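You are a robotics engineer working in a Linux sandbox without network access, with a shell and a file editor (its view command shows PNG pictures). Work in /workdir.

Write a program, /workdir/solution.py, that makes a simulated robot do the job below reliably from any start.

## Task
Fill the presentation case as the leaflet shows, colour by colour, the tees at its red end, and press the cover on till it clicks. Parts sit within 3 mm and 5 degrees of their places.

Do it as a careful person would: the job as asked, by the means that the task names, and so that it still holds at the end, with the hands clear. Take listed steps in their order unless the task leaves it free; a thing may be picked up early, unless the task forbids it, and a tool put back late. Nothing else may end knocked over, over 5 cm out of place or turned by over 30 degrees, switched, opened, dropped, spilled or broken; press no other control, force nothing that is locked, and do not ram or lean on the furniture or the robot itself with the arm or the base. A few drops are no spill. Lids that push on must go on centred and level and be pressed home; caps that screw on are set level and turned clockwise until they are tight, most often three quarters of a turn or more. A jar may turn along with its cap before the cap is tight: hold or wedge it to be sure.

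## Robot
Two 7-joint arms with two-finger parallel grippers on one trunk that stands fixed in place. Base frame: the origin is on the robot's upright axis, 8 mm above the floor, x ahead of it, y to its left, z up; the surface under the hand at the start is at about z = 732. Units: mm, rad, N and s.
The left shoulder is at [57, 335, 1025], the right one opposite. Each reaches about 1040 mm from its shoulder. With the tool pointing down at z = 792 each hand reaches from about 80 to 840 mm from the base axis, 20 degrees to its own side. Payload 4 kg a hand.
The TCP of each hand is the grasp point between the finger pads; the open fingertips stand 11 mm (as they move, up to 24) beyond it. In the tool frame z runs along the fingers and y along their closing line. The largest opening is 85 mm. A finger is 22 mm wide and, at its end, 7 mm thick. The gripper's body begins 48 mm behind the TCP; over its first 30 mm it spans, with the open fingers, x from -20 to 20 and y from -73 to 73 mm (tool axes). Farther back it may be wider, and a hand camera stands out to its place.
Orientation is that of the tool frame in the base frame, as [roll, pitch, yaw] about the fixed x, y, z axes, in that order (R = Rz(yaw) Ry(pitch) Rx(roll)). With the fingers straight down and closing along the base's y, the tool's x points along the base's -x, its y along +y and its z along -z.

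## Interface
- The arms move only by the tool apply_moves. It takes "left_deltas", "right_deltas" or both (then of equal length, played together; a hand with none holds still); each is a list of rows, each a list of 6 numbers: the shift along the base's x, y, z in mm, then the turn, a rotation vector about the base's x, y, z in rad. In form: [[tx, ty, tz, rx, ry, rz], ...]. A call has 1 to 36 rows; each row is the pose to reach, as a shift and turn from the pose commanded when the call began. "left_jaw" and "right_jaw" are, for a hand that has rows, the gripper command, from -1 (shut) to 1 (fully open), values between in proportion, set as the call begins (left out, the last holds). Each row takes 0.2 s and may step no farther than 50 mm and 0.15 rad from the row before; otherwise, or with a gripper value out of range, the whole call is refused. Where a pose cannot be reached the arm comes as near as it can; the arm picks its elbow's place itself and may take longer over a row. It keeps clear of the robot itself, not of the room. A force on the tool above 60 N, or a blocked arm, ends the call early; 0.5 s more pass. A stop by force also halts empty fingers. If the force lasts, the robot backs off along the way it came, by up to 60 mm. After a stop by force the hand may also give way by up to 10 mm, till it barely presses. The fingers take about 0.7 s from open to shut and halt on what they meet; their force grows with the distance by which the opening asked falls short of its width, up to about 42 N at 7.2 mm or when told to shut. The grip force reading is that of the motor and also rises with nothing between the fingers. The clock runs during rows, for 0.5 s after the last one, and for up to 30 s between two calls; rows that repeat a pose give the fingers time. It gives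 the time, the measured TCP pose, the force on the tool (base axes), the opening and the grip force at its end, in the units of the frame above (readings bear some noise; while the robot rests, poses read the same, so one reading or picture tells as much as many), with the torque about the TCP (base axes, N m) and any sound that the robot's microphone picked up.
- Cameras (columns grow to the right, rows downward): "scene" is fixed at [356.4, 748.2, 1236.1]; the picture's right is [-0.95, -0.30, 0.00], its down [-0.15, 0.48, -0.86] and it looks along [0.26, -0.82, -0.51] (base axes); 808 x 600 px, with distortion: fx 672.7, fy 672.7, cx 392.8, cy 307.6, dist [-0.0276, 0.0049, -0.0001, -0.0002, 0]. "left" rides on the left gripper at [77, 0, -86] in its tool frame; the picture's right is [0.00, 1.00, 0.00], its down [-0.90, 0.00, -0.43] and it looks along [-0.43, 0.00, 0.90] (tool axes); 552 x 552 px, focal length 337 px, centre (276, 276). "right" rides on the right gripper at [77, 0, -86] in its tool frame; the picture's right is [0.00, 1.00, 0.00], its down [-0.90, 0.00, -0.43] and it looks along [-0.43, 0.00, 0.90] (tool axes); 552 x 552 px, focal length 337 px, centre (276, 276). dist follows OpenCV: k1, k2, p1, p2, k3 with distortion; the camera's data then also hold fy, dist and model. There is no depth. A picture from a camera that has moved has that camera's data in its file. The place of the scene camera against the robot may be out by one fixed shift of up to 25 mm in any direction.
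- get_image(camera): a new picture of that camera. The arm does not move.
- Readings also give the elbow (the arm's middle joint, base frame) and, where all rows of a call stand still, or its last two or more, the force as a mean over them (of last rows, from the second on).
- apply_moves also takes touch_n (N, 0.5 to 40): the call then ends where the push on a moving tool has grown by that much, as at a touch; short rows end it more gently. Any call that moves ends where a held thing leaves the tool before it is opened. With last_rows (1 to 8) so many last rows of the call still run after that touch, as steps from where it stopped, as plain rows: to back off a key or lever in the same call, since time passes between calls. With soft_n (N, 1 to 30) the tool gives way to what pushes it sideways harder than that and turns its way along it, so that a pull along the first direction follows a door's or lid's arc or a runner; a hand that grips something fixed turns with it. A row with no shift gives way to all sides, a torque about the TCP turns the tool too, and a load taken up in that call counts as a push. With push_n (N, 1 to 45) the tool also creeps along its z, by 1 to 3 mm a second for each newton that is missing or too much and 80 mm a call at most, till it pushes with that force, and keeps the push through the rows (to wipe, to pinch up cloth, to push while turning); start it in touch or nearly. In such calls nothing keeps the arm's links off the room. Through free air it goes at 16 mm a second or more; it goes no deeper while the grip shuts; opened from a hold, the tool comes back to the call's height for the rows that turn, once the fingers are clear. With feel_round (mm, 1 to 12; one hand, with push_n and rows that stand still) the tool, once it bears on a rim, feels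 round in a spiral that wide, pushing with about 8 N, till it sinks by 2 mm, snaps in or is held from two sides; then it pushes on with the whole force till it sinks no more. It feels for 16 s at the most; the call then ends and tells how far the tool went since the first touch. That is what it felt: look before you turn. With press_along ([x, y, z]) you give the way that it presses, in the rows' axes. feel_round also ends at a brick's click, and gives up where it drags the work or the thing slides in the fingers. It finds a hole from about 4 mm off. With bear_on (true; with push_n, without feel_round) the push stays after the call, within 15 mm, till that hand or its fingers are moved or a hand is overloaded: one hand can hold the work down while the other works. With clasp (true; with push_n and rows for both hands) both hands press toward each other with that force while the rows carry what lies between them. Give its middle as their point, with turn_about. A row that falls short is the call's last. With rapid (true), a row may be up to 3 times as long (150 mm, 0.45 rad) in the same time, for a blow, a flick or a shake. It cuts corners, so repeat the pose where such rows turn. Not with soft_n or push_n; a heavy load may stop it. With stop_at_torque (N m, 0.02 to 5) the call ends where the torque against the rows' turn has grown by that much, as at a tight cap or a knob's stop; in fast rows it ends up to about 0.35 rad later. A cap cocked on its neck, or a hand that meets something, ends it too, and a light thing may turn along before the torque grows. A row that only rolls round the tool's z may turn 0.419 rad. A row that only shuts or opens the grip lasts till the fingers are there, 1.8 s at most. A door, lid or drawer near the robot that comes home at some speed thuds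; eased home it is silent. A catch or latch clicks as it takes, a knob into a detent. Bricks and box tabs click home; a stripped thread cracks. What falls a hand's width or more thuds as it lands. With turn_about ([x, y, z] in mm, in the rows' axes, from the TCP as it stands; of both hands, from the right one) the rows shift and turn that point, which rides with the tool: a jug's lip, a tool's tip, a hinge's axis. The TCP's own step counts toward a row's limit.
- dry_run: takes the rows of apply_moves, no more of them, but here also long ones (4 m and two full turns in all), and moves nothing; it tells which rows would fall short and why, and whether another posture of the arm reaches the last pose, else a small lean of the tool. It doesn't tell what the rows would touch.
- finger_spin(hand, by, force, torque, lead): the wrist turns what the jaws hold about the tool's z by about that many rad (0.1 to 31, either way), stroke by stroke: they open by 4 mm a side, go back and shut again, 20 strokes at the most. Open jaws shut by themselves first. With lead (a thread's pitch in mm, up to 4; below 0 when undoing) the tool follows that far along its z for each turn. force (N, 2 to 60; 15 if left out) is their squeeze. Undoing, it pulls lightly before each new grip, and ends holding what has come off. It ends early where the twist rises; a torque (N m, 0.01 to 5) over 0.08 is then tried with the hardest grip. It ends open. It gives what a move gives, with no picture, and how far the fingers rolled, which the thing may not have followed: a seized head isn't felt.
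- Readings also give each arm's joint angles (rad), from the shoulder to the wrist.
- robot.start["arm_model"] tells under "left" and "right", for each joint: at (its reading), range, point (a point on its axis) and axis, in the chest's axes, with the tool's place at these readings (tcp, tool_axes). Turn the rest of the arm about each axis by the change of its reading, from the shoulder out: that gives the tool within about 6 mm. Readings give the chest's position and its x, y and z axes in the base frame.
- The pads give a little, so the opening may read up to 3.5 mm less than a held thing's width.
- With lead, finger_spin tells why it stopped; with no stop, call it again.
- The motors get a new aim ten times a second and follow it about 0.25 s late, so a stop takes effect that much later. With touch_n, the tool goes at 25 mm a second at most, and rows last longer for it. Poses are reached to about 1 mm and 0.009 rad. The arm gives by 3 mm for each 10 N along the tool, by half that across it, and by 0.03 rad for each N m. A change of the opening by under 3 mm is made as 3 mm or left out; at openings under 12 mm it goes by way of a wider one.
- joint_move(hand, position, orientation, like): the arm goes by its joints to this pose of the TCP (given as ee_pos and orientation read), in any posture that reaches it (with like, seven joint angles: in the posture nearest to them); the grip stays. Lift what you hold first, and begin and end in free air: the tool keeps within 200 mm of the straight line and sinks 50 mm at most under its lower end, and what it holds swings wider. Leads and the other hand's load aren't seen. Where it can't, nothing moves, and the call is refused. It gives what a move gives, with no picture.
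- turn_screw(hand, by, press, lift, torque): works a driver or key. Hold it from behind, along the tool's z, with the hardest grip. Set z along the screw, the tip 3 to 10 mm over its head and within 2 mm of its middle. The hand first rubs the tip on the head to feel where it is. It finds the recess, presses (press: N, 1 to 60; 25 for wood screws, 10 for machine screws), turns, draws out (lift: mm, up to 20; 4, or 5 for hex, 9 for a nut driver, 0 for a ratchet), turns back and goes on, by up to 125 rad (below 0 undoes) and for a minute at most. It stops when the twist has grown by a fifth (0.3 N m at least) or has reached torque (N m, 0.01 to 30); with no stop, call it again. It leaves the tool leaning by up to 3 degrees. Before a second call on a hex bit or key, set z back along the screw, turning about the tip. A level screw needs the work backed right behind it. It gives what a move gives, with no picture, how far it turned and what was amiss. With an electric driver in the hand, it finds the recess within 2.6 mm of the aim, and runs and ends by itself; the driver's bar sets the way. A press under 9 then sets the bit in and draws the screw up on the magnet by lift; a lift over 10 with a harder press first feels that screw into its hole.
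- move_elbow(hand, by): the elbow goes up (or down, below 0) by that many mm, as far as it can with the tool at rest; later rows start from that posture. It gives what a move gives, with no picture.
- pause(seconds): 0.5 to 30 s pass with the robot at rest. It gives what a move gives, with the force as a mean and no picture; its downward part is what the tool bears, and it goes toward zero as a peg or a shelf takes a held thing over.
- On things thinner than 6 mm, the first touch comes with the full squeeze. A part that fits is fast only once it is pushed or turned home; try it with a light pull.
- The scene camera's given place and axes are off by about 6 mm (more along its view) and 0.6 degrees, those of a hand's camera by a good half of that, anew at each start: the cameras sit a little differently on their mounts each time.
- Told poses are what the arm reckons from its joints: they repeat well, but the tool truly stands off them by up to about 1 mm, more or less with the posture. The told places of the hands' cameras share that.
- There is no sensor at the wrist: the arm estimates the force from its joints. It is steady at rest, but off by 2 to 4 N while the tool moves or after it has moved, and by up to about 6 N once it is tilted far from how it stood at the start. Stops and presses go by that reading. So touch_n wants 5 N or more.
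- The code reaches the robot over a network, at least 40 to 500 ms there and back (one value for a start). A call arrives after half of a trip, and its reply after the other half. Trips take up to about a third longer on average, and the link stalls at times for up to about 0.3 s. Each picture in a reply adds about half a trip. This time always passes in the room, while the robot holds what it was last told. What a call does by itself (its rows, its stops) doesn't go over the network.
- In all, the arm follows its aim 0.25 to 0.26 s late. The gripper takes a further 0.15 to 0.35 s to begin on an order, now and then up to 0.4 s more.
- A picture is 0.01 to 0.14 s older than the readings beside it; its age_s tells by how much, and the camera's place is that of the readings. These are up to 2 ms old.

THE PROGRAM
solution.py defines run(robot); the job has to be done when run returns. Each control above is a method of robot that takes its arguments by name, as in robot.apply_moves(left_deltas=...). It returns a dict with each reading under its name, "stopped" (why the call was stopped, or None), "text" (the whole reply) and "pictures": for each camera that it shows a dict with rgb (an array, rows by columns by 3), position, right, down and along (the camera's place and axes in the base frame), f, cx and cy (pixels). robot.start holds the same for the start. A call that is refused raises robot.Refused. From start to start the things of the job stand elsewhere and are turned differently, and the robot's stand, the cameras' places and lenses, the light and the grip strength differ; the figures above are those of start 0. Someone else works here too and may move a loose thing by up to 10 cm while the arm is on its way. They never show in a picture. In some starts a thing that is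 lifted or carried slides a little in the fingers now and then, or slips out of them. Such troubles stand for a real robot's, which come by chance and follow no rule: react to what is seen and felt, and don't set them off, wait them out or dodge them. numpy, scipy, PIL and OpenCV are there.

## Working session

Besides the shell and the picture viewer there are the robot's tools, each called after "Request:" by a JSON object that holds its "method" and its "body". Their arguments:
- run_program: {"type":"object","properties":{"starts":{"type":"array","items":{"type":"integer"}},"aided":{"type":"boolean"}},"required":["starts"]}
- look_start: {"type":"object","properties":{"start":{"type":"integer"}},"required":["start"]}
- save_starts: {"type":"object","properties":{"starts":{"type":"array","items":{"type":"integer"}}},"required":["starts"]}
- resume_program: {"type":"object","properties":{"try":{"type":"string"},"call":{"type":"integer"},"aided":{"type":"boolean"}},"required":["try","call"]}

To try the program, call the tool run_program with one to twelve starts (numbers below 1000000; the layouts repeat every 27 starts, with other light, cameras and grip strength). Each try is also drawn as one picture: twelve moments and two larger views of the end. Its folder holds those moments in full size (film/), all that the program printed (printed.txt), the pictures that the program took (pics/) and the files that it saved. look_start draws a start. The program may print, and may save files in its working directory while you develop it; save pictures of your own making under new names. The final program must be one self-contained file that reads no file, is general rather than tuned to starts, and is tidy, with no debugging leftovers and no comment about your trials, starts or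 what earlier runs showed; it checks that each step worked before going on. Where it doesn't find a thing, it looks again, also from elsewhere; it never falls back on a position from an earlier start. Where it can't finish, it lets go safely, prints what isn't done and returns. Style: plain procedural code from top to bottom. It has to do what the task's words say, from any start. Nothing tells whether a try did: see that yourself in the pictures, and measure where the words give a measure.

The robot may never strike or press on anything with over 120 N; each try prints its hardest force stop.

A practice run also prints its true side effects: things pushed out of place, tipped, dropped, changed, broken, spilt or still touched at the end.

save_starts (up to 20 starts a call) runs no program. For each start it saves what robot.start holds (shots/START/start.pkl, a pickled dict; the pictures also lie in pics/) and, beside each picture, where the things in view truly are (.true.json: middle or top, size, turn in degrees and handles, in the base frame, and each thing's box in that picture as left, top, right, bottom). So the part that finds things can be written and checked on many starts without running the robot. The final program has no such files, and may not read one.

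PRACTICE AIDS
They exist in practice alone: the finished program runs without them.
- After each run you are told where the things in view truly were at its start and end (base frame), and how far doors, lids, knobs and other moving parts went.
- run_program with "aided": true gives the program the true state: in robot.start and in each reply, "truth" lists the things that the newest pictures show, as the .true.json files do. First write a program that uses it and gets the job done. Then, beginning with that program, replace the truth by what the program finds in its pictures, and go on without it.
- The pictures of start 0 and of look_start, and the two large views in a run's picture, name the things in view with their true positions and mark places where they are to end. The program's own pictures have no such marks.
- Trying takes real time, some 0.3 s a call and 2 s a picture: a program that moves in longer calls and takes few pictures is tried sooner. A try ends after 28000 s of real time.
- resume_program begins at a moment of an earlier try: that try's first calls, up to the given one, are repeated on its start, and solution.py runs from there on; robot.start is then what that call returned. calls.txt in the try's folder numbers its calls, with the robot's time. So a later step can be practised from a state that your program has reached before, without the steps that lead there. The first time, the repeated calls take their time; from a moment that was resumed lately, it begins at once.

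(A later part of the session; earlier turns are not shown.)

View /workdir/tmp/end032.png

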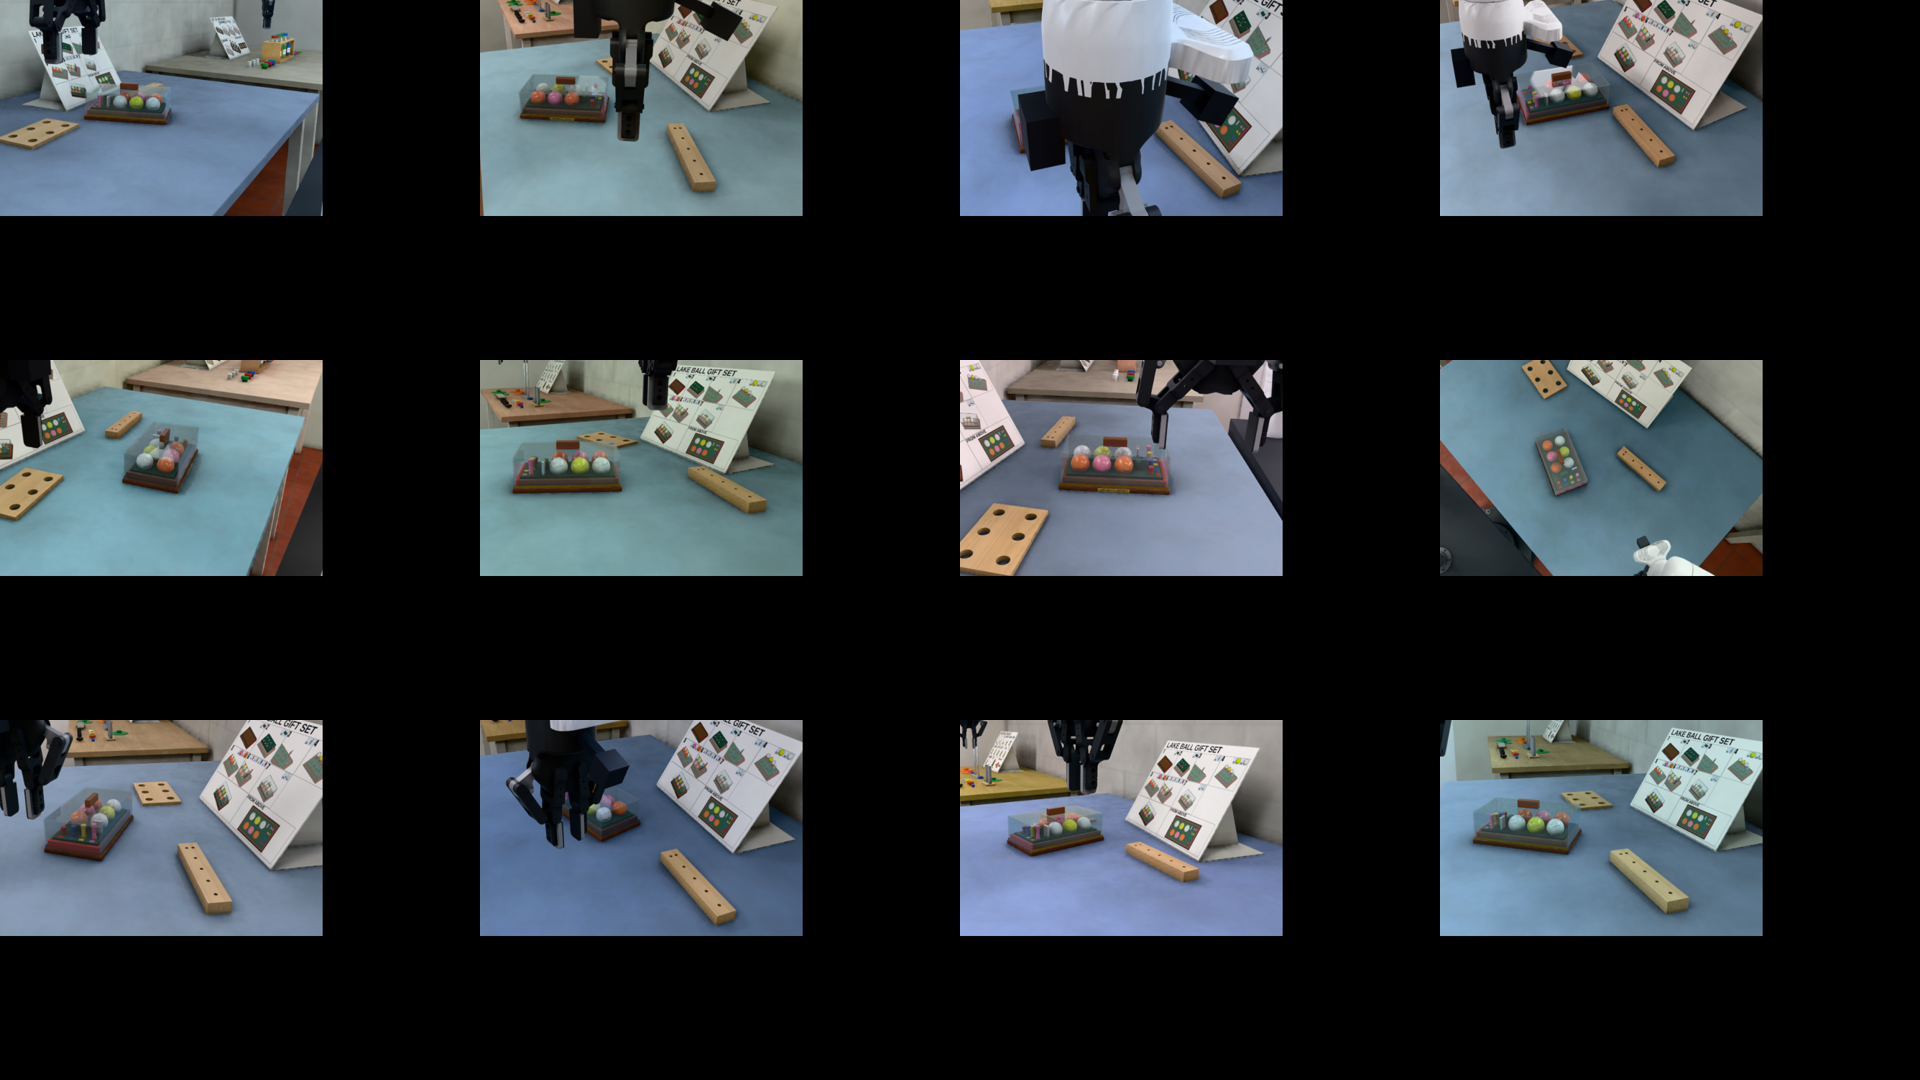

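```bash
cd /workdir && sed -n 900,1400p solution.py
```

```text
def half_turned(pose):
    return nudged(pose, [0, 0, 0, 0, 0, np.pi])


def shown(view, name, pose):
    """The share of a thing that a view would show."""
    corners = np.concatenate(pieces_of(name, pose))
    points = ((corners[:, None] + corners[None]) / 2).reshape(-1, 3)
    return np.mean(unhidden(view, points) & in_sight(eye(view), points, name))


def fullest_view(views, name, pose):
    """The view that shows most of a thing, and among equals the one most nearly above it."""
    return max(views, key=lambda view: shown(view, name, pose) + 0.5 * unit(eye(view)[:3, 3] - pose[:3, 3])[2])


def fit_large(view, name, guess):
    """Fits the insert, case, cover or block, first by its bulk and then by its finer outlines."""
    flat, loose = level(guess[:3, 3], bearing(guess[:3, 0])), 12.0
    if is_calibrated(view["hand"]) or name != "insert":
        flat[2, 3] = min(resting_heights(name), key=lambda height: abs(height - guess[2, 3]))
        loose = 0.7 * (name == "insert") if is_calibrated(view["hand"]) else 3.0
    rough = fit([view], name, flat, [15, 15, loose, 0, 0, 0.2], (18, 9, 4), BULKS[name])[0]
    fits = [fit([view], name, start, [6, 6, loose, 0, 0, 0.1], (8, 5, 3, 2)) for start in (flat, rough)]
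    if name in ("insert", "cover") and max(share for _, share in fits) < LEAST_SHARE[name]:
        askew = [10, 10, 15, 0.15, 0.15, 0.15]
        for start in (guess, fit([view], name, rough, askew, (18, 9, 4), BULKS[name])[0]):
            pose, share = fit([view], name, start, askew, (14, 9, 5, 3, 2))
            fits.append((pose, share - 0.08))
    pose, share = max(fits, key=lambda entry: entry[1])
    return pose, share * looks_right(view, name, pose)


def resting_heights(name):
    """The heights of a large thing that lies level: on the table and, for insert and cover, in the case."""
    steps = {"insert": (THICK, THICK + FLOOR), "cover": (0, FLOOR)}.get(name, (0,))
    return [W["table"] + step * W["scale"] for step in steps]


def looks_right(view, name, pose):
    """Checks the colours that tell a thing's ends apart, or tell it from other things, as far as they show."""
    def colours(points, image):
        points = carry(sized(pose), points)
        return sample(image, project(view, points))[unhidden(view, points) & in_sight(eye(view), points, name)]

    if name == "case":
        red, plain = (colours(np.linspace([x, -55, RIM], [x, 55, RIM], 20), view["rgb"]) for x in (111.5, -111.5))
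        return min(len(red), len(plain)) < 3 or np.median(unit(red)[:, 1]) < np.median(unit(plain)[:, 1])
    if name == "insert":
        green = colours(np.mean(INSERT_MARKS[-4:], axis=1), colour_mask(view, "green"))
        return 3 * green.sum() <= len(green)
    corner = np.array([24, 4, 90.8] if name == "cover" else [105, 17, BLOCK_TOP])
    wood = colours(np.linspace(corner, corner * [-1, -1, 1], 20), colour_mask(view, "wood"))
    return 2 * wood.sum() > len(wood)


def find_large(views, name):
    fits = []
    for place in oblongs(views, name, 5 if name == "cover" else 2):
        guesses = [place, half_turned(place)] if name in ("insert", "case") else [place]
        guesses = [shifted(guess, UP * (height - W["table"])) for guess in guesses for height in resting_heights(name)]
        view = fullest_view(views, name, guesses[-1])
        if shown(view, name, guesses[-1]) > 0.4:
            fits += [fit_large(view, name, guess) for guess in guesses]
        if best_fit(fits, LEAST_SHARE[name] + 0.15) is not None:
            break
    return best_fit(fits, LEAST_SHARE[name])


def resting_places(view, pixel, lift):
    """Where a thing seen at a pixel may be, if its middle lies that far above what it rests on."""
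    places = []
    hollows = [("insert", BALL_RISE - BALL), ("rest", 6.6)] if lift == BALL else [("rest", 10)]
    for name, top in hollows + [("cover", 73), ("insert", 0), ("block", BLOCK_TOP)]:
        if name in W["at"]:
            height = W["at"][name][2, 3] + top * W["scale"]
            place = at_height(view, pixel, height + lift * W["scale"])
            if distance_to([name], [*place[:2], height]) < 5:
                places.append(place)
    place = at_height(view, pixel, W["table"] + lift * W["scale"])
    on_table = sample(W["to edge"], [(place[1::-1] - AREA[0, ::-1]) / 5])[0] > 5
    return places + [place] * bool(on_table and distance_to(all_but("leaflet", "rest", *HEADS, *BALLS), place) > -4)


def ball_colour(view, centre):
    """The colour that fills a ball's disc in the picture, or None."""
    disc = (silhouette(view, [centre + GLOBE * 0.6]) > 0) & (blind_spots(view, "ball") == 0)
    if disc.sum() < 30:
        return None
    pixels = view["rgb"][disc]
    middle = np.median(pixels, axis=0)
    hsv = cv2.cvtColor(middle[None, None] / 255, cv2.COLOR_RGB2HSV)[0, 0]
    table = W["table colour"][view["hand"]]
    if np.mean(np.linalg.norm(unit(pixels) - unit(middle), axis=1) < 0.2) < 0.6 or middle[0] < 1.1 * table[0]:
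        return None
    return next((colour for colour in ("yellow", "orange", "pink") if has_hue(hsv, colour)),
                "white" if hsv[1] < 0.3 else None)


def find_balls(views):
    """The colour and pose of each ball, found as round edges of a ball's size."""
    cell = 2.0
    grid = grid_at(W["table"] + 28 * W["scale"], cell)
    x, y = np.mgrid[-14:15, -14:15] * cell
    band = (np.abs(np.hypot(x, y) - BALL * W["scale"] * 1.03) < 2.2) / np.maximum(x * x + y * y, 1)
    kernels = [(band * form / np.count_nonzero(band)).astype(np.float32) for form in (x * x - y * y, 2 * x * y)]
    fits = []
    for view in views:
        plan = sample(view["rgb"], np.clip(project(view, grid), -5, 5000))
        along, across = np.gradient(plan, axis=(0, 1))
        weight = unhidden(view, grid) / (np.sum(along ** 2 + across ** 2, axis=2) + 60)
        forms = (np.sum(along ** 2 - across ** 2, axis=2), np.sum(2 * along * across, axis=2))
        score = sum(cv2.filter2D(form * weight, -1, kernel) for form, kernel in zip(forms, kernels))
        while score.max() > 0.42:
            centre = grid[np.unravel_index(np.argmax(score), score.shape)]
            score[np.abs(grid - centre).max(axis=2) < BALL] = 0
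            for rank, place in enumerate(resting_places(view, project(view, centre), BALL)):
                pose, share = fit([view], "ball", frame(place), [8, 8, 0.5, 0, 0, 0], (4, 3, 2))
                colour = ball_colour(view, pose[:3, 3])
                if colour and share > 0.7:
                    fits.append((share - 0.15 * rank + unit(eye(view)[:3, 3] - centre)[2], colour, pose))
    balls = []
    for _, colour, pose in sorted(fits, key=lambda entry: -entry[0]):
        if all(norm((pose - other)[:3, 3]) > 1.5 * BALL for _, other in balls):
            balls.append((colour, pose))
    return balls


def lying(origin, yaw):
    """The pose of a tee on its side, with its head toward yaw."""
    return frame(origin, turn(UP * yaw) @ turn([0, np.pi / 2, 0]))


def holes_for(name):
    """Where a tee or the repairer may be standing: in the block or in the insert."""
    holes = [seat(name)] if is_seated("insert") else []
    if "block" in W["at"]:
        holes += [W["at"]["block"] @ frame(np.array([x, 0, BLOCK_TOP]) * W["scale"])
                  for x in (TEE_HOLES if name in TEES else REPAIRER_HOLES)]
    return holes


def is_upright(pose):
    return pose[2, 2] > 0.7


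def is_askew(pose):
    return pose[2, 2] < np.cos(0.035)


def in_plain_view(view, name, pose):
    """Tells whether a tee or the repairer at that pose would be clear of other things and mostly in view."""
    axis = carry(sized(pose), np.outer(np.linspace(3 if is_upright(pose) else -15, HEADS[name] - 2, 10), UP))
    return (np.mean(unhidden(view, axis) & in_sight(eye(view), axis, name)) > 0.65
            and distance_to(all_but(name, "leaflet", "rest"), axis).min() > 0)


def repairer_top_share(view, pose):
    """How much of the standing repairer's grey top shows at a pose; its sides only mirror what is around it."""
    strips = carry(sized(pose), [np.linspace([x, -8, 34], [x, 8, 34], 9) for x in range(-11, 12)])
    colours = sample(view["rgb"], project(view, strips))
    top = colours[8:15]
    brighter = np.minimum(*((top - beside).max(axis=2) for beside in (colours[:7], colours[16:])))
    shows = (brighter > 0.18 * top.max(axis=2)) & (top.min(axis=2) > 0.68 * top.max(axis=2))
    return np.mean(shows & unhidden(view, strips[8:15]), axis=1).max()


def own_patch(view, name, shape, pose):
    """How well a tee or the repairer at a pose matches a patch of its own colour, and the mask of that patch."""
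    inside = silhouette(view, [carry(sized(pose), piece) for piece in shape])
    near = grown(inside, int(np.sqrt(inside.sum()) / 3) + 2) > blind_spots(view, name)
    patch = np.zeros_like(inside)
    inside, pixels, coloured = inside[near] > 0, view["rgb"][near], colour_mask(view, MODELS[name][0][0])[near]
    if inside.sum() < 30 or inside.all() or coloured[inside].mean() < 0.2 or not in_plain_view(view, name, pose):
        return 0.0, patch
    contrast = np.linalg.norm(unit(pixels) - unit(np.median(pixels[inside], axis=0)), axis=1)
    alike = contrast < 0.6 * np.percentile(contrast[~inside], [[60], [30]])
    if is_upright(pose):
        return max(alike[0, inside].mean(), coloured[inside].mean()), patch
    # A shadow may have the same colour, but it is darker.
    alike = np.r_[alike, alike & (pixels.max(axis=1) > 0.6 * np.median(pixels[inside].max(axis=1)))]
    overlap = np.sum(inside & alike, axis=1) / np.sum(inside | alike, axis=1)
    patch[near] = alike[np.argmax(overlap)]
    return overlap.max() * min(coloured[inside].mean() / 0.6, 1), patch


def fit_pin(view, name, guess):
    """Fits a tee or the repairer from the guess itself, from its hue's outline and from its own colour's outline."""
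    hue, shape = MODELS[name][0]
    upright = is_upright(guess)
    if upright and name == "repairer":
        return guess, repairer_top_share(view, guess)
    shape = shape[2 * upright:]
    freedom = [3, 3, 0, 0.01, 0.01, 0] if upright else [0, 5, 5, 0.2, 0, 0]
    best = (guess, 0.0)
    for colour in (None, hue, "own"):
        if colour == "own" and (upright or best[1] < 0.25):
            break
        rough = fit([view], name, best[0], freedom, (8, 4), [(colour, shape)])[0] if colour else guess
        pose, share = fit([view], name, rough, freedom, (3, 2), [("edge", shape)])
        match, patch = own_patch(view, name, shape, pose)
        if share * match > best[1]:
            best, view["masks"]["own"] = (pose, share * match), patch
    return best


def patches(view, mask, least, most):
    """The pixels of each patch of a mask that covers so many square mm of the table and is seen from above."""
    count, labels, stats, middles = cv2.connectedComponentsWithStats(grown(grown(mask > blind_spots(view), 1), -1))
    ways = eye(view)[:3, 3] - at_height(view, middles, W["table"])
    areas = stats[:, cv2.CC_STAT_AREA] * (ways @ eye(view)[:3, 2] / view["f"]) ** 2
    return [np.argwhere(labels == label)[:, ::-1] for label in range(1, count)
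            if least < areas[label] < most and unit(ways[label])[2] > 0.65]


def lying_guesses(view, pixels, name):
    """Both ways round in which a tee or the repairer may lie to make that patch."""
    guesses = []
    for place in resting_places(view, pixels.mean(axis=0), 6.0 if name in TEES else 3.5):
        yaw = bearing(np.linalg.svd(at_height(view, pixels, place[2]) - place, full_matrices=False)[2][0])
        guesses += [lying(place - heading(to) * (HEADS[name] / 2 - 4), to) for to in (yaw, yaw + np.pi)]
    return guesses


def find_lying(views, name):
    return [fit_pin(view, name, guess) for view in views
            for pixels in patches(view, colour_mask(view, MODELS[name][0][0]), 50 if name in TEES else 250, 1300)
            for guess in lying_guesses(view, pixels, name)]


def find_tee(views, name):
    standing = [fit_pin(view, name, hole) for view in views for hole in holes_for(name)
                if np.any(silhouette(view, pieces_of(name, hole)) & colour_mask(view, name.split()[0]))]
    return best_fit(standing + find_lying(views, name), 0.53)


def find_repairer(views):
    holes = [hole for hole in holes_for("repairer") if distance_to(set(TEES) & set(W["at"]), hole[:3, 3]) > 5]
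    standing = best_fit([fit_pin(fullest_view(views, "repairer", hole), "repairer", hole) for hole in holes], 0.5)
    return best_fit(find_lying(views, "repairer"), 0.5) if standing is None else standing


def calibrate(hand):
    """Finds how the hand's camera sits on its mount, and the insert's pose and size, from seven views."""
    spin = W["arms"][hand]["sense"][6] * np.sign(joints(hand)[6])
    yaw = yaw_and_lean(tcp(hand)[:3, :3])[0]
    matches = []
    for distance, turned, lean, aside in ((170, 0, 0, -70), (130, 0, 0, 80), (80, 0.7, 0.35, 0), (110, 1.4, -0.4, 0),
                                          (110, 1.5, 0, 65), (110, 2.3, 0, -65), (70, 2.3, 0.2, 0)):
        view = look_at(hand, carry(W["at"]["insert"], [15, 0, 0]), distance, yaw + spin * turned, lean, aside)
        pose, share = fit_large(view, "insert", W["at"]["insert"])
        pose = pose if share > 0.8 else find_large([view], "insert")
        if pose is None or (matches and has_moved(pose, W["at"]["insert"], 20)):
            raise RuntimeError("the insert is not where it was")
        move_to("insert", pose if is_askew(pose) else level(pose[:3, 3], bearing(pose[:3, 0])))
        pose = sized(fit([view], "insert", pose, [8, 8, 8, 0.05, 0.05, 0.05], (4, 3, 2))[0])
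        matches += match_outlines([view], "insert", MODELS["insert"], lambda _: pose, 2)[0]
    solve_mount(hand, matches)


def has_moved(pose, before, distance):
    return np.linalg.norm(carry(pose, INSERT) - carry(before, INSERT), axis=1).max() > distance


def solve_mount(hand, matches):
    """Solves for the mount, the insert's pose, the scale and the arm's small error in each view."""
    first = not is_calibrated(OTHER[hand])
    tilt = 0.05 * is_askew(W["at"]["insert"])
    spread = np.array([3] * 3 + [0.008] * 3 + [20, 20, 20, tilt, tilt, 0.1, 0.05 * first] + [0.25] * 3 * len(matches))

    def residuals(x):
        W["mount"][hand], change, growth, wobbles = np.split(x * spread, [6, 12, 13])
        pose = sized(nudged(W["at"]["insert"], change), W["scale"] + growth[0])
        errors = [misfit([match], lambda _: shifted(pose, wobble))
                  for match, wobble in zip(matches, wobbles.reshape(-1, 3))]
        return np.r_[0.4 * softened(np.concatenate(errors), 1.0), x]

    x = least_squares(residuals, np.zeros(len(spread))).x
    if np.std(residuals(x)[:-len(x)]) > 0.25 or np.abs(x[13:]).max() > 8:
        W["mount"][hand] = np.zeros(6)
        raise RuntimeError("the views of the insert don't agree")
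    move_to("insert", nudged(W["at"]["insert"], (x * spread)[6:12]))
    if first:
        W["scale"] += x[12] * spread[12]
        W["table"] = W["at"]["insert"][2, 3] - THICK * W["scale"]


# ------------------------------------------------------------------ keeping track

# The balls' colours, pocket by pocket, and the leaflet's order of work; within a step, the tightest place comes early.
BALLS = ["%s ball %d" % (colour, number + 1)
         for number, colour in enumerate(("white", "yellow", "white", "orange", "pink", "orange"))]
ORDER = ["insert", "repairer"] + [BALLS[k] for k in (1, 0, 2, 4, 3, 5)] + [TEES[k] for k in (0, 2, 1, 3)] + ["cover"]
THINGS = ["insert", "case", "cover", "block", "rest", "leaflet"] + BALLS + TEES + ["repairer"]


def seat(name):
    """Where a part belongs."""
    if name in ("insert", "cover"):
        return shifted(W["at"]["case"], UP * (FLOOR + THICK * (name == "insert")) * W["scale"])
    place = (*POCKETS[BALLS.index(name)], BALL_RISE) if name in BALLS else (*SOCKETS[name], 0.0)
    return W["at"]["insert"] @ frame(np.array(place) * W["scale"])


def is_seated(name):
    if name == "cover":
        return "snap" in W["heard"]
    if name not in W["at"] or "case" not in W["at"] or "insert" not in W["at"]:
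        return False
    gap = inverse(seat(name)) @ W["at"][name]
    square = name in BALLS or (gap[2, 2] > 0.996 and (name != "insert" or gap[0, 0] > 0.99))
    return square and norm(gap[:2, 3]) < 4.0 and abs(gap[2, 3]) < 2.5


def holder(name):
    return next((hand for hand, load in W["held"].items() if load[0] == name), None)


def move_to(name, pose):
    """Notes a thing's new pose; what stands in the block goes with it, as do case and parts with a seated insert."""
    if name == "insert":
        along = [other for other in ORDER[1:-1] if is_seated(other)] + ["case"] * bool(is_seated(name))
    else:
        along = [other for other in HEADS if name == "block" and name in W["at"] and other in W["at"]
                 and distance_to([name], W["at"][other][:3, 3]) < 3 and is_upright(W["at"][other])]
    for other in along:
        W["at"][other] = pose @ inverse(W["at"][name]) @ W["at"][other]
    W["at"][name] = pose


def refit(view, name, guess):
    """A thing's pose if the view shows it near the guess, else None."""
    if name in LEAST_SHARE:
        return best_fit([fit_large(view, name, guess)], LEAST_SHARE[name])
    if name in HEADS:
        return best_fit([fit_pin(view, name, guess)], 0.5)
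    if name in BALLS:
        pose, share = fit([view], name, guess, [5, 5, 0, 0, 0, 0], (10, 5, 2))
        share = fit([view], name, pose, [1, 1, 1, 0, 0, 0], (2,))[1]
        return pose if share > 0.6 and ball_colour(view, pose[:3, 3]) == name.split()[0] else None
    return None


def find(views, name):
    if name in LEAST_SHARE:
        return find_large(views, name)
    if name in TEES:
        return find_tee(views, name)
    if name in BALLS:
        colour = name.split()[0]
        twins = [other for other in all_but(name) if other.startswith(colour + " ball")]
        return next((pose for seen, pose in find_balls(views)
                     if seen == colour and distance_to(twins, pose[:3, 3]) > 5), None)
    if name == "repairer":
        return find_repairer(views)
    to_origin = [0, -20, 0, 0, 0, np.pi / 2] if name == "leaflet" else np.zeros(6)
    return next((nudged(place, to_origin) for place in oblongs(views, name, 1)), None)


def spot(views, name):
    """Updates a thing's pose from the views; tells whether they show it."""
    before = W["at"].get(name)
    pose = None if before is None else refit(fullest_view(views, name, before), name, before)
    pose = find(views, name) if pose is None else pose
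    if pose is not None:
        move_to(name, pose)
    return pose is not None


def refresh(views, names):
    """Updates the poses of those things that should be well in view."""
    for name in (name for name in THINGS if name in names and name in W["at"]):
        in_view = max(shown(view, name, W["at"][name]) for view in views) > (0.95 if name == "rest" else 0.45)
        if in_view and name != "leaflet" and (name == "insert" or not (name in ORDER and is_seated(name))):
            spot(views, name)


def nearest_hand(point):
    """The hand whose shoulder is nearest to a point, an empty one if possible."""
    return min(HANDS, key=lambda hand: norm(point - W["arms"][hand]["shoulder"]) + 1000 * (hand in W["held"]))


def look_around(name, point):
    """Looks for a thing near a point from up to three sides, each time going on with the next side."""
    hand = next(iter(W["held"]), nearest_hand(point))
    for _ in range(3):
        yaw, distance = ((1.3, 230), (-1.8, 170), (-0.2, 200))[W["looks"] % 3]
        W["looks"] += 1
        view = look_at(hand, point - 60 * heading(yaw * SIDE[hand]), distance, yaw * SIDE[hand])
        refresh([view], all_but(name))
        if spot([view], name):
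            return True
    return False


def look_over(spots):
    """Surveys the table with both hands and updates what is known; gives the views."""
    views = [view for hand in HANDS for view in survey(hand, spots)]
    refresh(views, THINGS)
    return views


def search(name):
    """Looks for a thing where it was last, and then all over the table from more and more places."""
    places = [W["lost"].pop(name)] if name in W["lost"] else []
    places += [W["at"][other][:3, 3] for other in [name] + ["block"] * (name in HEADS) if other in W["at"]]
    if not (any(look_around(name, place) for place in places)
            or any(spot(look_over(spots), name) for spots in SURVEYS)):
        raise RuntimeError("the %s is nowhere to be seen" % name)


def inspect(name, distance):
    """Takes a close look at a thing, searching for it if it has gone."""
    for _ in range(2):
        if name in W["at"]:
            point = W["at"][name][:3, 3]
            view = look_at(nearest_hand(point + [0, 150 * (("right" in W["parked"]) - ("left" in W["parked"])), 0]),
                           point, distance)
            if spot([view], name):
                return view
        search(name)
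    raise RuntimeError("no clear view of the " + name)


# ------------------------------------------------------------------ gripping

LEANS = (0, 0.1, -0.1, 0.2, -0.2, 0.3, -0.3, 0.42, -0.42, 0.55, -0.55)
HOVER = 60.0  # how far above a grip the hand stops to look
CAMERA = frame([77, 0, -86])  # where a hand's camera sits in its tool frame
SPARE = 11.0  # how much wider than a thing the fingers open to take it

# Per thing: the point held, how far below it the fingertips go, and each way to close: yaw, width, cost.
HOLDS = {"insert": ((56, -8, 12), 9.5, ((np.pi / 2, 12, 0), (0, 28, 0.6))),
         "cover": ((0, 0, 83), 7.5, ((0, 14, 0), (np.pi / 2, 56, 0.6))),
         "repairer": ((0, 0, 26), 7.0, ((np.pi / 2, 7, 0), (0, 22, 1.5)))}
HOLDS.update({name: ((0, 0, HEADS[name] - 4), 8.0, ((0, 12, 0),)) for name in TEES})


def grip_pose(point, depth, width, yaw, lean):
    """The tool's pose with a point between the pads and the fingertips' lowest corner that deep under it."""
    axes = tool_axes(yaw, lean)
    beyond = (depth - 11 * abs(np.sin(lean))) / np.cos(lean)
    return frame(point + axes[:, 2] * (beyond - finger_reach(width)), axes)


def grips(name):
    """The ways to hold a standing thing, as (cost, the tool's pose in the thing's frame, width)."""
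    scale = W["scale"]
    if name in BALLS:
        return [(0.0, grip_pose(np.zeros(3), 7.0, 2 * BALL * scale, 0.0, 0.0), 2 * BALL * scale)]
    point, depth, ways = HOLDS[name]
    options = []
    for (yaw, width, cost), lean, flip in itertools.product(ways, LEANS, (0, np.pi) if name == "insert" else (0,)):
        pose = grip_pose(np.array(point) * scale, depth * scale, width * scale, yaw + flip, lean)
        options.append((cost + 3 * abs(lean), pose, width * scale))
    return sorted(options, key=lambda option: option[0])


def stances(hand, name, pose):
    """(cost, pose) for each turn of a standing thing that makes no difference to it."""
    count = {"insert": 1, "cover": 2, "repairer": 2}.get(name, 36)
    poses = [nudged(pose, [0, 0, 0, 0, 0, 2 * np.pi * k / count]) for k in range(count)]
    outward = np.cross(heading(bearing(pose[:3, 3] - W["arms"][hand]["shoulder"])), UP)
    return [(2 * lean, frame(turned[:3, 3], turn(outward * lean) @ turned[:3, :3]))
            for turned in poses for lean in ((0, 0.1, 0.2, 0.32, 0.45, 0.6) if name in BALLS else (0,))]


def best_stance(hand, name, pose, grip, width):
    """The easiest tool pose, and its cost, for holding a thing in that grip at that pose."""
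    options = [(cost, stance @ grip) for cost, stance in stances(hand, name, pose)]
    return easiest(hand, options, gripper_points(width), [name], HOVER)


def plan_pick(name, target):
    """The hand, tool pose and width that suit both a thing's place and the target; None if there are none."""
    best, plan = np.inf, None
    for cost, grip, width in grips(name):
        for hand in HANDS:
            if cost < best and hand not in W["held"]:
                here, pose = best_stance(hand, name, W["at"][name], grip, width + SPARE)
                if cost + here < best:
                    there = best_stance(hand, name, target, grip, width + 6)[0]
                    if cost + here + there < best:
                        best, plan = cost + here + there, (hand, pose, width)
    return plan


def lower(hand, goal, touch=9.0, step=4.0):
    """Goes to a pose with care; tells whether it got there without touching anything."""
    arrived = line(hand, goal, step, touch_n=touch) and is_at(hand, goal)
    check_load()
    return arrived


def way_up(name):
    """The direction from which the fingers come to a thing."""
    return W["at"][name][:3, 2] if name in LEAST_SHARE else UP


def hover_over(hand, name, pose, width):
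```

```bash
cd /workdir && sed -n 1400,1901p solution.py
```

```text
def hover_over(hand, name, pose, width):
    """Looks at a thing from above a grip on it; gives that grip as corrected by the look."""
    before = W["at"][name]
    travel(hand, shifted(pose, way_up(name) * HOVER), 85.0)
    view = take_view(hand)
    refresh([view], [other for other in all_but(name) if distance_to([other], before[:3, 3]) < 70])
    if not spot([view], name):
        search(name)
        raise RuntimeError("the %s was not seen under the hand" % name)
    moved = W["at"][name] @ inverse(before) @ pose
    if norm((moved - pose)[:3, 3]) > 15 or angle_between(moved[:3, 0], pose[:3, 0]) > 0.15:
        refresh([view], all_but(name))
        raise RuntimeError("the %s is not where it was" % name)
    if clearance(moved, gripper_points(width + SPARE), name) < 0:
        raise RuntimeError("no room for the fingers at the " + name)
    return moved


def close_on(hand, name, width, pose):
    """Shuts the fingers on a thing at a pose; tells whether they hold something of the right width."""
    least = width - 5 if is_upright(pose) else np.clip(width - 5, 1.0, 8.0)
    if not least < jaws(hand, 0.0) < width + 3:
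        jaws(hand, width + SPARE)
        return False
    W["held"][hand] = (name, inverse(tcp(hand)) @ pose)
    W["at"].pop(name, None)
    return True


def pick(name, plan):
    if plan is None:
        W["missed"].add(name)
        look_around(name, W["at"][name][:3, 3])
        raise RuntimeError("no hand can get at the " + name)
    hand, pose, width = plan
    if not is_calibrated(hand):
        calibrate(hand)
        return None
    pose = hover_over(hand, name, pose, width)
    come_down(hand, shifted(pose, way_up(name) * (34 if name in BALLS else 26)), width + SPARE)
    if is_upright(W["at"][name]):
        lower(hand, pose)
    else:
        lower(hand, shifted(pose, -UP * 5), 6.0, 2.0)
    gap = (inverse(pose) @ tcp(hand))[:3, 3]
    if not (is_at(hand, pose, 3.0) and close_on(hand, name, width, shifted(W["at"][name], pose[:3, 1] * gap[1]))):
        W["missed"] ^= {name}
        rise(hand, 40)
        if norm(gap) > 8:
            look_over(SURVEYS[0])
        look_around(name, W["at"][name][:3, 3])
        raise RuntimeError("the fingers missed the " + name)
    W["missed"].discard(name)
    rise(hand, 26, 5)
    return hand


def take_standing(name):
    """Takes a thing in a grip that suits its seat; where there is none, in any grip, to put it down elsewhere."""
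    plan = plan_pick(name, seat(name))
    if plan is None and name in W["missed"]:
        plan = plan_pick(name, W["at"][name])
    pick(name, plan)


def see_load(view):
    """Corrects how the held thing lies in the fingers; it may have slid along the pads."""
    hand = view["hand"]
    name, grip = W["held"][hand]
    if name == "repairer":
        return
    twist = [0, 0, 0] if name in BALLS else [0.01, 0.06, 0.01]
    # A tee is too slim to show its distance well, so that is kept unless the tee has clearly moved.
    for depth in (0, 5) if name in TEES else (5,):
        rough = fit([view], name, grip, [5, 0.7, depth, 0, 0, 0], (24, 12, 5), BULKS.get(name), held=True)[0]
        pose, share = max((fit([view], name, start, [5, 0.7, depth] + twist, (8, 5, 3, 2), held=True)
                           for start in (grip, rough)), key=lambda entry: entry[1])
        if share > 0.33 and abs(pose[0, 3] - grip[0, 3]) < 2:
            break
    if share > 0.5:
        W["held"][hand] = view["held"][hand] = (name, pose)


def tool_for(hand, pose):
    return pose @ inverse(W["held"][hand][1])


def load_pose(hand):
    return tcp(hand) @ W["held"][hand][1]


def let_go(hand, spare):
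    pose = load_pose(hand)
    name, _ = W["held"].pop(hand)
    W["at"][name] = frame(pose[:3, 3]) if name in BALLS else pose
    jaws(hand, opening(hand) + spare)
    rise(hand, HOVER, 9)


def set_down(hand):
    """Puts the held thing on a free spot of the table, turned as suits the arm."""
    name = W["held"][hand][0]
    load = load_points(hand)
    points = np.r_[gripper_points(opening(hand) + SPARE), load]
    options = []
    for rank, place in enumerate(free_spots([520, 150 * SIDE[hand]], 140 if name in LEAST_SHARE else 80)):
        for spin in np.arange(-6, 6) * np.pi / 6:
            axes = turn(UP * spin) @ tcp(hand)[:3, :3]
            pose = frame(place - np.r_[(axes @ load.mean(axis=0))[:2], (points @ axes[2]).min()], axes)
            options.append((0.3 * rank + 0.05 * abs(spin), pose))
    pose = easiest(hand, options, points, (), HOVER)[1]
    if pose is None:
        raise RuntimeError("no room to put down the " + name)
    travel(hand, shifted(pose, UP * 30))
    lower(hand, shifted(pose, -UP * 10), 6.0, 2.5)
    let_go(hand, SPARE)


# ------------------------------------------------------------------ tees and repairer on their side

def pinches(name, anyhow):
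    """Ways to pinch a lying thing: cost, where along it, the tool's bearing against it, width and sideways offset.

    The first leaves the head free for the other hand; the others only serve to get it out of a corner.
    """
    head = HEADS[name]
    thick = 12 if name in TEES else 22
    if not anyhow:
        return [(0, -14, 0, 5, 0) if name in TEES else (0, -1, 0, thick, 0)]
    ways = [(4 * abs(askew), head * share, askew, thick, 0) for share in (0.5, 0.8, 1.1) for askew in (0, 0.25, -0.25)]
    # End to end: a pad that is set too far aside to meet the point still meets the collar.
    for askew, aside in itertools.product(np.linspace(-0.4, 0.4, 9), np.linspace(-13.5, 13.5, 19)):
        off_middle = abs(aside) + abs(askew) * (head + SPIKE) / 2
        if off_middle < 15:
            ways.append((0.4 + (off_middle / 7) ** 2, (head - SPIKE) / 2, np.pi / 2 + askew, head + SPIKE, aside))
    return sorted(ways)


def pinch_pose(name, points, place, aside, axes, yaw, anyhow):
    """The tool's pose over a place along a lying thing, with the fingertips on what it lies on."""
    pose = W["at"][name]
    # Leaning fingers reach deepest at one corner, and must not lean on a tee's collar.
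    off_middle = (axes[:, 0] * np.clip(14 * axes[2, 0], -5, 5) * [1, 1, 0] if anyhow
                  else 9 * min(axes[:, 2] @ pose[:3, 2], 0) * pose[:3, 2])
    middle = carry(sized(pose), UP * place) + heading(yaw) * aside + off_middle
    lowest = (points @ axes[2]).min() + (5.6 if name in TEES else 3.1) * W["scale"]
    return frame(middle - axes[:, 2] * lowest / axes[2, 2], axes)


def plan_lying(name, anyhow):
    """The hand, tool pose and width for taking a lying thing, or None."""
    pose, scale = W["at"][name], W["scale"]
    spike, body = carry(sized(pose), [[UP * -13, UP * -6], [UP * -10, UP * HEADS[name]]])
    best, plan = np.inf, None
    for own_cost, place, askew, width, aside in pinches(name, anyhow):
        points = gripper_points(width * scale + SPARE)
        rolls = (0, 0.08, -0.08, 0.16, -0.16) if width < 6 else (0,)
        options = []
        for flip, lean, roll in itertools.product((0, np.pi), LEANS, rolls):
            yaw = bearing(pose[:3, 2]) + askew + flip
            tool = pinch_pose(name, points, place, aside, turn(heading(yaw) * roll) @ tool_axes(yaw, lean), yaw, anyhow)
            if width > 6 or carry(inverse(tool), spike)[:, 2].min() < finger_reach(width) - 1.7:
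                hidden = not in_sight(shifted(tool, UP * HOVER) @ CAMERA, body, name).all()
                options.append((own_cost + 2 * abs(lean) + 6 * abs(roll) + 0.1 * flip * (not anyhow) + hidden, tool))
        for hand in HANDS:
            cost, tool = easiest(hand, [option for option in options if option[0] < best], points, [name], HOVER)
            if cost < best:
                best, plan = cost, (hand, tool, width * scale)
    return plan


def take_lying(name):
    """Pinches a lying thing at its pointed end; where that won't do or has failed, moves it to a free spot first."""
    search("cover")  # the hands will be working below its top
    anyhow = name in W["missed"]
    plan = plan_lying(name, anyhow)
    if plan is None:
        anyhow = not anyhow
        plan = plan_lying(name, anyhow)
    hand = pick(name, plan)
    if hand and anyhow:
        set_down(hand)


def hands_fit(giving, taking):
    """Tells whether two hands at these poses keep clear of each other, also while either backs off."""
    points = gripper_points(25.0)
    margin = 0.12 * np.linalg.norm(points, axis=1)
    for given, taken in ((0, 0), (0, 45), (0, 90), (20, 0), (50, 0), (90, 0)):
        seen = carry(frame(UP * given) @ inverse(giving) @ taking @ frame(-UP * taken), points)
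        if any(np.any(box_distance(piece, seen) < margin) for piece in gripper_shape(25.0)):
            return False
    return True


def plan_handover(giver, name):
    """The pose in which the giver offers the thing, and the other hand's grip (in the thing's frame) and width."""
    taker = OTHER[giver]
    holds = []
    for cost, grip, width in grips(name):
        cost += best_stance(taker, name, seat(name), grip, width + 6)[0]
        holds += [(cost + 0.3 * (hold[0, 0] < 0), hold, width) for hold in (grip, level((0, 0, 0), np.pi) @ grip)
                  if cost < np.inf and hands_fit(inverse(W["held"][giver][1]), hold)]
    points = gripper_points(40.0)[::3]

    def effort(hand, pose):
        if carry(pose, points)[:, 2].min() < W["table"] + 25:
            return np.inf
        return max(pose_cost(hand, pose @ frame(-UP * back), points, (), 0.0) for back in (0, 90))

    best, plan = np.inf, None
    for (rank, place), height, aside, tilt in itertools.product(
            enumerate(free_spots([500, 0], 110)), (75, 105, 140), (0, 0.4, -0.4), (0.785, 0.6, 0.97, 0.45)):
        cost = 0.15 * rank + height / 150 + abs(aside) / 2 + abs(tilt - 0.785)
        offered = level(place + UP * height, SIDE[taker] * np.pi / 2 + aside) @ frame(axes=turn([0, tilt, 0]))
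        if any(cost + extra < best for extra, _, _ in holds):
            cost += effort(giver, tool_for(giver, offered))
        for extra, hold, width in holds:
            total = cost + extra + effort(taker, offered @ hold) if cost + extra < best else np.inf
            if total < best:
                best, plan = total, (offered, hold, width)
    return plan


def hand_over(giver, name):
    """Passes a thing that is held at its pointed end to the other hand, which takes it by the head."""
    taker = OTHER[giver]
    plan = plan_handover(giver, name)
    if plan is None:
        set_down(giver)
        raise RuntimeError("no way to pass the %s to the %s hand" % (name, taker))
    offered, hold, width = plan
    travel(giver, tool_for(giver, offered))
    travel(taker, load_pose(giver) @ hold @ frame(-UP * 90), 45.0, alone=False)
    come_down(taker, load_pose(giver) @ hold @ frame(-UP * 35))
    seen = load_pose(giver)
    if name in TEES:
        colour, shape = MODELS[name][0]
        pose, share = fit([take_view(taker)], name, seen, [2, 1, 2, 0.01, 0.1, 0], (14, 7, 4, 2), [(colour, shape[2:])])
        seen = pose if share > 0.5 else seen
    line(taker, seen @ hold @ frame(-UP * 20), 6, width + SPARE)
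    if lower(taker, seen @ hold, 8.0, 3.0) and close_on(taker, name, width, seen):
        del W["held"][giver]
        jaws(giver, opening(giver) + 17)
        back_off(giver, 90)
        back_off(taker, 50)
    else:
        back_off(taker, 90)
        check_load()
        set_down(giver)
        raise RuntimeError("the %s hand didn't get the %s" % (taker, name))


def fetch(name):
    """Takes one step toward holding a part by its top; gives the hand once it does."""
    hand = holder(name)
    if hand and (name not in HEADS or W["held"][hand][1][2, 2] < -0.7):
        return hand
    if hand:
        hand_over(hand, name)
    elif name not in W["at"]:
        search(name)
    elif is_upright(W["at"][name]):
        take_standing(name)
    else:
        take_lying(name)
    return None


# ------------------------------------------------------------------ putting the parts in

def spot_by_balls(view):
    """Updates the insert's pose from the balls in it; tells whether the view shows them."""
    globes = [GLOBE + (*pocket, BALL_RISE) for ball, pocket in zip(BALLS, POCKETS) if is_seated(ball)]
    if len(globes) < 2:
        return False
    known, W["at"] = W["at"], {}  # so that the balls don't count as hiding themselves
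    pose, share = fit([view], "insert", known["insert"], [3, 3, 0, 0, 0, 0.02], (8, 4, 2), [("edge", globes)])
    W["at"] = known
    if share > 0.65:
        move_to("insert", pose)
    return share > 0.65


def see_seat(view, name):
    """Updates what a held part is to go into; tells whether the view shows it."""
    if name == "insert":
        # In some grips the insert hides all of the case; then the touch on its rim has to tell.
        return shown(view, "case", W["at"]["case"]) < 0.1 or spot([view], "case")
    return (name != "cover" and spot([view], "insert")) or spot_by_balls(view)


def bring(hand, name, height):
    """Holds a part over its seat and looks at both; gives the seat as turned to suit the arm."""
    before = seat(name)
    grip = inverse(W["held"][hand][1])
    if name in BALLS:
        grip = frame(axes=tool_axes(0.0)) @ frame(-W["held"][hand][1][:3, 3])
    tool = best_stance(hand, name, before, grip, opening(hand) + 6)[1]
    if tool is None:
        set_down(hand)
        raise RuntimeError("the %s hand can't get the %s to its place" % (hand, name))
    target = tool @ W["held"][hand][1]
    travel(hand, shifted(tool, UP * height))
    view = take_view(hand)
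    see_load(view)
    if not see_seat(view, name):
        if name in LEAST_SHARE:
            set_down(hand)
        search("case" if name == "insert" else "insert")
        raise RuntimeError("the place for the %s was not seen under the hand" % name)
    if has_moved(seat(name), before, 12):
        raise RuntimeError("the case is not where it was")
    return seat(name) @ inverse(before) @ target


def ease_in(hand, target, corner, side):
    """Enters a close fit with one corner first, slides that corner home and then comes level.

    corner is given in the part's frame; side is 1 to enter within the case's rim and -1 to go round it.
    """
    outward = np.r_[np.sign(corner[:2]), 0.0]
    rim = W["at"]["case"][2, 3] + RIM * W["scale"] - carry(target, corner)[2]

    def posed(out, height, tilt):
        tipped = turn(np.array([-0.06 * outward[1], 0.035 * outward[0], 0.0]) * tilt)
        point = corner + outward * side * out + UP * (rim + height)
        return tool_for(hand, target @ frame(point, tipped) @ frame(-corner))

    for pose, touch, step in ((posed(-3, 8, 1), 9, 5), (posed(-3, -3.5, 1), 8, 2), (posed(1.6, -3.5, 1), 14, 2),
                              (posed(1.2, -5, 0), 12, 2), (posed(0, -8, 0), 12, 2)):
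        if not lower(hand, pose, touch, step):
            return False
    return sink(hand, target) < 5


def sink(hand, target):
    """Lowers the held part until it rests; gives how far above the target it then is."""
    lower(hand, shifted(tool_for(hand, target), -UP * 9), 8, 2)
    return (load_pose(hand) - target)[2, 3]


def near_side(hand, pose):
    """The signs of x and y of a thing's corner that faces the shoulder; dipping that one takes no extra reach."""
    return np.sign(carry(inverse(pose), W["arms"][hand]["shoulder"])[:2])


def place_insert(hand):
    target = bring(hand, "insert", HOVER + 15)
    return ease_in(hand, target, np.array([107, 55 * near_side(hand, target)[1], -THICK]) * W["scale"], 1)


def place_ball(hand, name):
    target = bring(hand, name, HOVER)
    tool = shifted(tcp(hand), (target - load_pose(hand))[:3, 3])
    lower(hand, shifted(tool, UP * 0.7))
    return is_at(hand, tool, 6.0)


def place_pin(hand, name):
    """Sets a tee or the repairer in its holes; if it stands on the insert instead, tries a little along the pads."""
    target = bring(hand, name, HOVER - 10)
    along = unit(np.cross(tcp(hand)[:3, 1], UP))
    for offset in (0, 0, 2.5, -2.5, 5, -5):
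        aim = shifted(target, along * offset)
        come_down(hand, shifted(tool_for(hand, aim), UP * (SPIKE + 9)))
        if sink(hand, aim) < 8:
            return True
        rise(hand, 8, 4)
        see_load(take_view(hand))
    return False


def place_cover(hand):
    """Sets the cover over the rim and presses till it clicks, harder if the first press isn't enough."""
    target = bring(hand, "cover", HOVER + 15)
    if ease_in(hand, target, np.r_[near_side(hand, target) * [116, 64], 0] * W["scale"], -1):
        lower(hand, shifted(tcp(hand), -UP * 20), 38, 1.2)
        if not is_seated("cover"):
            deepest = shifted(tcp(hand), -UP * 16)
            play(hand, between(tcp(hand), deepest, 1.5) + [deepest] * 3 + between(deepest, tcp(hand), 4))
    return is_seated("cover")


def set_in(hand, name):
    """Puts the held part in its seat, lets go and looks at how it sits."""
    if name in ("insert", "cover"):
        home = place_insert(hand) if name == "insert" else place_cover(hand)
    else:
        home = place_ball(hand, name) if name in BALLS else place_pin(hand, name)
    if not home:
        rise(hand, 40, 5)
        if name == "insert":
            set_down(hand)
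            inspect("case", 190)
        raise RuntimeError("the %s didn't go home" % name)
    let_go(hand, 10.0 if name in LEAST_SHARE else 6.0)
    W["at"][name] = seat(name)
    if name != "cover":
        jaws(hand, 85.0)
        check_seated(take_view(hand), [name])


def check_seated(view, names):
    """Forgets the pose of each part that the view doesn't show in its seat, so that it is looked for afresh."""
    spot([view], "case" if "insert" in names else "insert")
    for name in names:
        pose = refit(view, name, seat(name))
        W["at"][name] = pose
        if pose is None or not is_seated(name):
            W["lost"][name] = seat(name)[:3, 3]
            del W["at"][name]


def put_in(name):
    troubles = 0
    for _ in range(30):
        if is_seated(name) or troubles > 7:
            break
        try:
            hand = fetch(name)
            if hand:
                set_in(hand, name)
        except RuntimeError as trouble:
            print("Trying again:", trouble)
            troubles += 1
    if not is_seated(name):
        raise RuntimeError("the %s could not be put in its place" % name)


def calibrate_with_retries(hand):
    for _ in range(4):
        try:
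            if not is_calibrated(hand):
                calibrate(hand)
            return
        except RuntimeError as trouble:
            print("Trying again:", trouble)
            search("insert")
    raise RuntimeError("the %s camera could not be calibrated" % hand)


def get_bearings():
    """Surveys the table, calibrates one camera on the insert and notes where everything is."""
    views = []
    for hand in HANDS[::-1]:
        views += survey(hand, SURVEYS[0])
        learn_table_colour([view for view in views if view["hand"] == hand])
    if not spot(views, "insert"):
        search("insert")
    spot(views, "cover")
    calibrate_with_retries(nearest_hand(W["at"]["insert"][:3, 3] + [0, 100, 0]))
    map_table(views)
    for name in THINGS[1:]:
        spot(views, name)
    if "cover" not in W["at"]:
        search("cover")
    inspect("case", 190)


def fill_case():
    get_bearings()
    put_in("insert")
    for hand in HANDS:
        calibrate_with_retries(hand)
    for _ in range(3):
        for name in ORDER[1:-1]:
            put_in(name)
        check_seated(inspect("insert", 130), ORDER[1:-1])
        for name in ORDER[1:-1]:
            if name not in W["at"]:
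                search(name)
        if all(map(is_seated, ORDER[1:-1])):
            W["heard"].clear()
            return put_in("cover")
    raise RuntimeError("the parts don't stay in their places")


def clear_hands():
    """Puts down whatever is still held and takes both hands away from the work."""
    for hand in sorted(HANDS, key=lambda hand: hand in W["parked"]):
        for step in (set_down, set_down, park):
            try:
                if step is park or hand in W["held"]:
                    step(hand)
            except (RuntimeError, W["robot"].Refused) as trouble:
                print("Could not clear the %s hand: %s" % (hand, trouble))


def run(robot):
    W.update({"robot": robot, "reading": robot.start, "arms": {}, "mount": {hand: np.zeros(6) for hand in HANDS},
              "scale": 0.96, "table": 740.0, "table colour": {}, "at": {}, "held": {}, "lost": {},
              "looks": 0, "missed": set(), "parked": set(), "heard": set()})
    for hand in HANDS:
        learn_arm(hand)
    try:
        fill_case()
        print("The case is filled and its cover has clicked home.")
    except (RuntimeError, robot.Refused) as trouble:
        print("Giving up:", trouble)
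        print("Not in place:", ", ".join(name for name in ORDER if not is_seated(name)))
    clear_hands()
```

```bash
cd /workdir && sed -n 30,110p runs/032_start219/calls.txt | cut -c1-220; ls runs/032_start219/pics | head -60 | tr '\n' ' '; cat sv.py | head -40
```

```text
30 62.1 s apply_moves
31 62.2 s get_image
32 64.0 s apply_moves
33 66.0 s apply_moves
34 66.2 s get_image
35 86.1 s apply_moves
36 86.2 s get_image
37 89.6 s apply_moves
38 91.0 s apply_moves
39 91.2 s get_image
40 93.7 s apply_moves
41 95.9 s apply_moves
42 97.8 s apply_moves
43 99.8 s apply_moves
44 104.4 s apply_moves
45 106.0 s apply_moves
46 106.2 s get_image
47 109.5 s apply_moves
48 111.5 s apply_moves
49 113.1 s apply_moves
50 114.6 s apply_moves
51 115.8 s apply_moves
52 117.4 s apply_moves
53 120.1 s apply_moves
54 124.0 s apply_moves
55 127.9 s apply_moves
56 131.1 s apply_moves
57 133.1 s apply_moves
58 135.4 s apply_moves
59 138.2 s apply_moves
60 138.4 s get_image
61 141.5 s apply_moves
62 141.6 s get_image
63 144.5 s apply_moves
64 146.7 s apply_moves
65 148.8 s apply_moves
66 150.8 s apply_moves
67 154.9 s apply_moves
68 156.6 s apply_moves
69 156.7 s get_image
70 160.0 s apply_moves
71 162.0 s apply_moves
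72 163.7 s apply_moves
73 165.3 s apply_moves
74 166.6 s apply_moves
75 169.0 s apply_moves
76 170.9 s apply_moves
77 173.1 s apply_moves
78 175.6 s apply_moves
79 175.7 s get_image
80 180.6 s apply_moves
81 183.7 s apply_moves
82 184.1 s get_image
83 188.3 s apply_moves
84 188.4 s get_image
85 192.1 s apply_moves
86 192.2 s get_image
87 194.6 s apply_moves
88 194.8 s get_image
89 197.6 s apply_moves
90 199.6 s apply_moves
91 199.8 s get_image
92 203.4 s apply_moves
93 203.5 s get_image
94 205.7 s apply_moves
95 205.8 s get_image
96 208.4 s apply_moves
97 208.6 s get_image
98 210.4 s apply_moves
99 212.4 s apply_moves
100 212.6 s get_image
101 215.4 s apply_moves
102 215.5 s get_image
103 217.7 s apply_moves
104 220.0 s apply_moves
105 222.1 s apply_moves
106 224.3 s apply_moves
107 227.7 s apply_moves
108 230.1 s apply_moves
109 230.3 s get_image
110 232.3 s apply_moves
000_left.json 000_left.png 000_right.json 000_right.png 000_scene.json 000_scene.png 011_right.json 011_right.png 013_right.json 013_right.png 016_right.json 016_right.png 020_left.json 020_left.png 022_left.json 022_left.png 024_left.json 024_left.png 028_left.json 028_left.png 030_left.json 030_left.png 034_left.json 034_left.png 037_left.json 037_left.png 039_left.json 039_left.png 042_left.json 042_left.png 045_left.json 045_left.png 048_left.json 048_left.png 051_left.json 051_left.png 061_left.json 061_left.png 080_left.json 080_left.png 082_left.json 082_left.png 091_left.json 091_left.png 103_left.json 103_left.png 107_right.json 107_right.png 109_right.json 109_right.png 111_right.json 111_right.png 114_right.json 114_right.png 117_right.json 117_right.png 119_right.json 119_right.png 122_right.json 122_right.png # sv.py run  call[:name,...] ...   overlay of views
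from dv import *
import sys
ims=[];lab=[]
for a in sys.argv[1:]:
    if 'start' in a: vs=load('runs/'+a); SN=pickle.load(open('runs/'+a+'/snap.pkl','rb')); print([(v['rec']['call'],v['hand'][0]) for v in vs] if len(sys.argv)==2 else '',end=''); continue
    c,*ns=a.split(':'); c=int(c); v=min(vs,key=lambda v:abs(v['rec']['call']-c)); c=v['rec']['call']; W.update(SN.get(c,{}))
    it=[]
    for n in (ns[0].split(',') if ns else []):
        n=n.replace('_',' '); h=holder(n)
        if h: it.append((kind(n),(v['tool'] if h==v['hand'] else None)@W['held'][h][1]))
        elif n in W['at']: it.append((kind(n),W['at'][n]))
    ims.append(draw(v,it,552,int(ns[1]) if len(ns)>1 else 600) if it else img(v)); lab.append(c)
if ims: mont(ims,'tmp/a.png',min(4,len(ims)),0.72 if len(ims)>3 else 1,lab)
```

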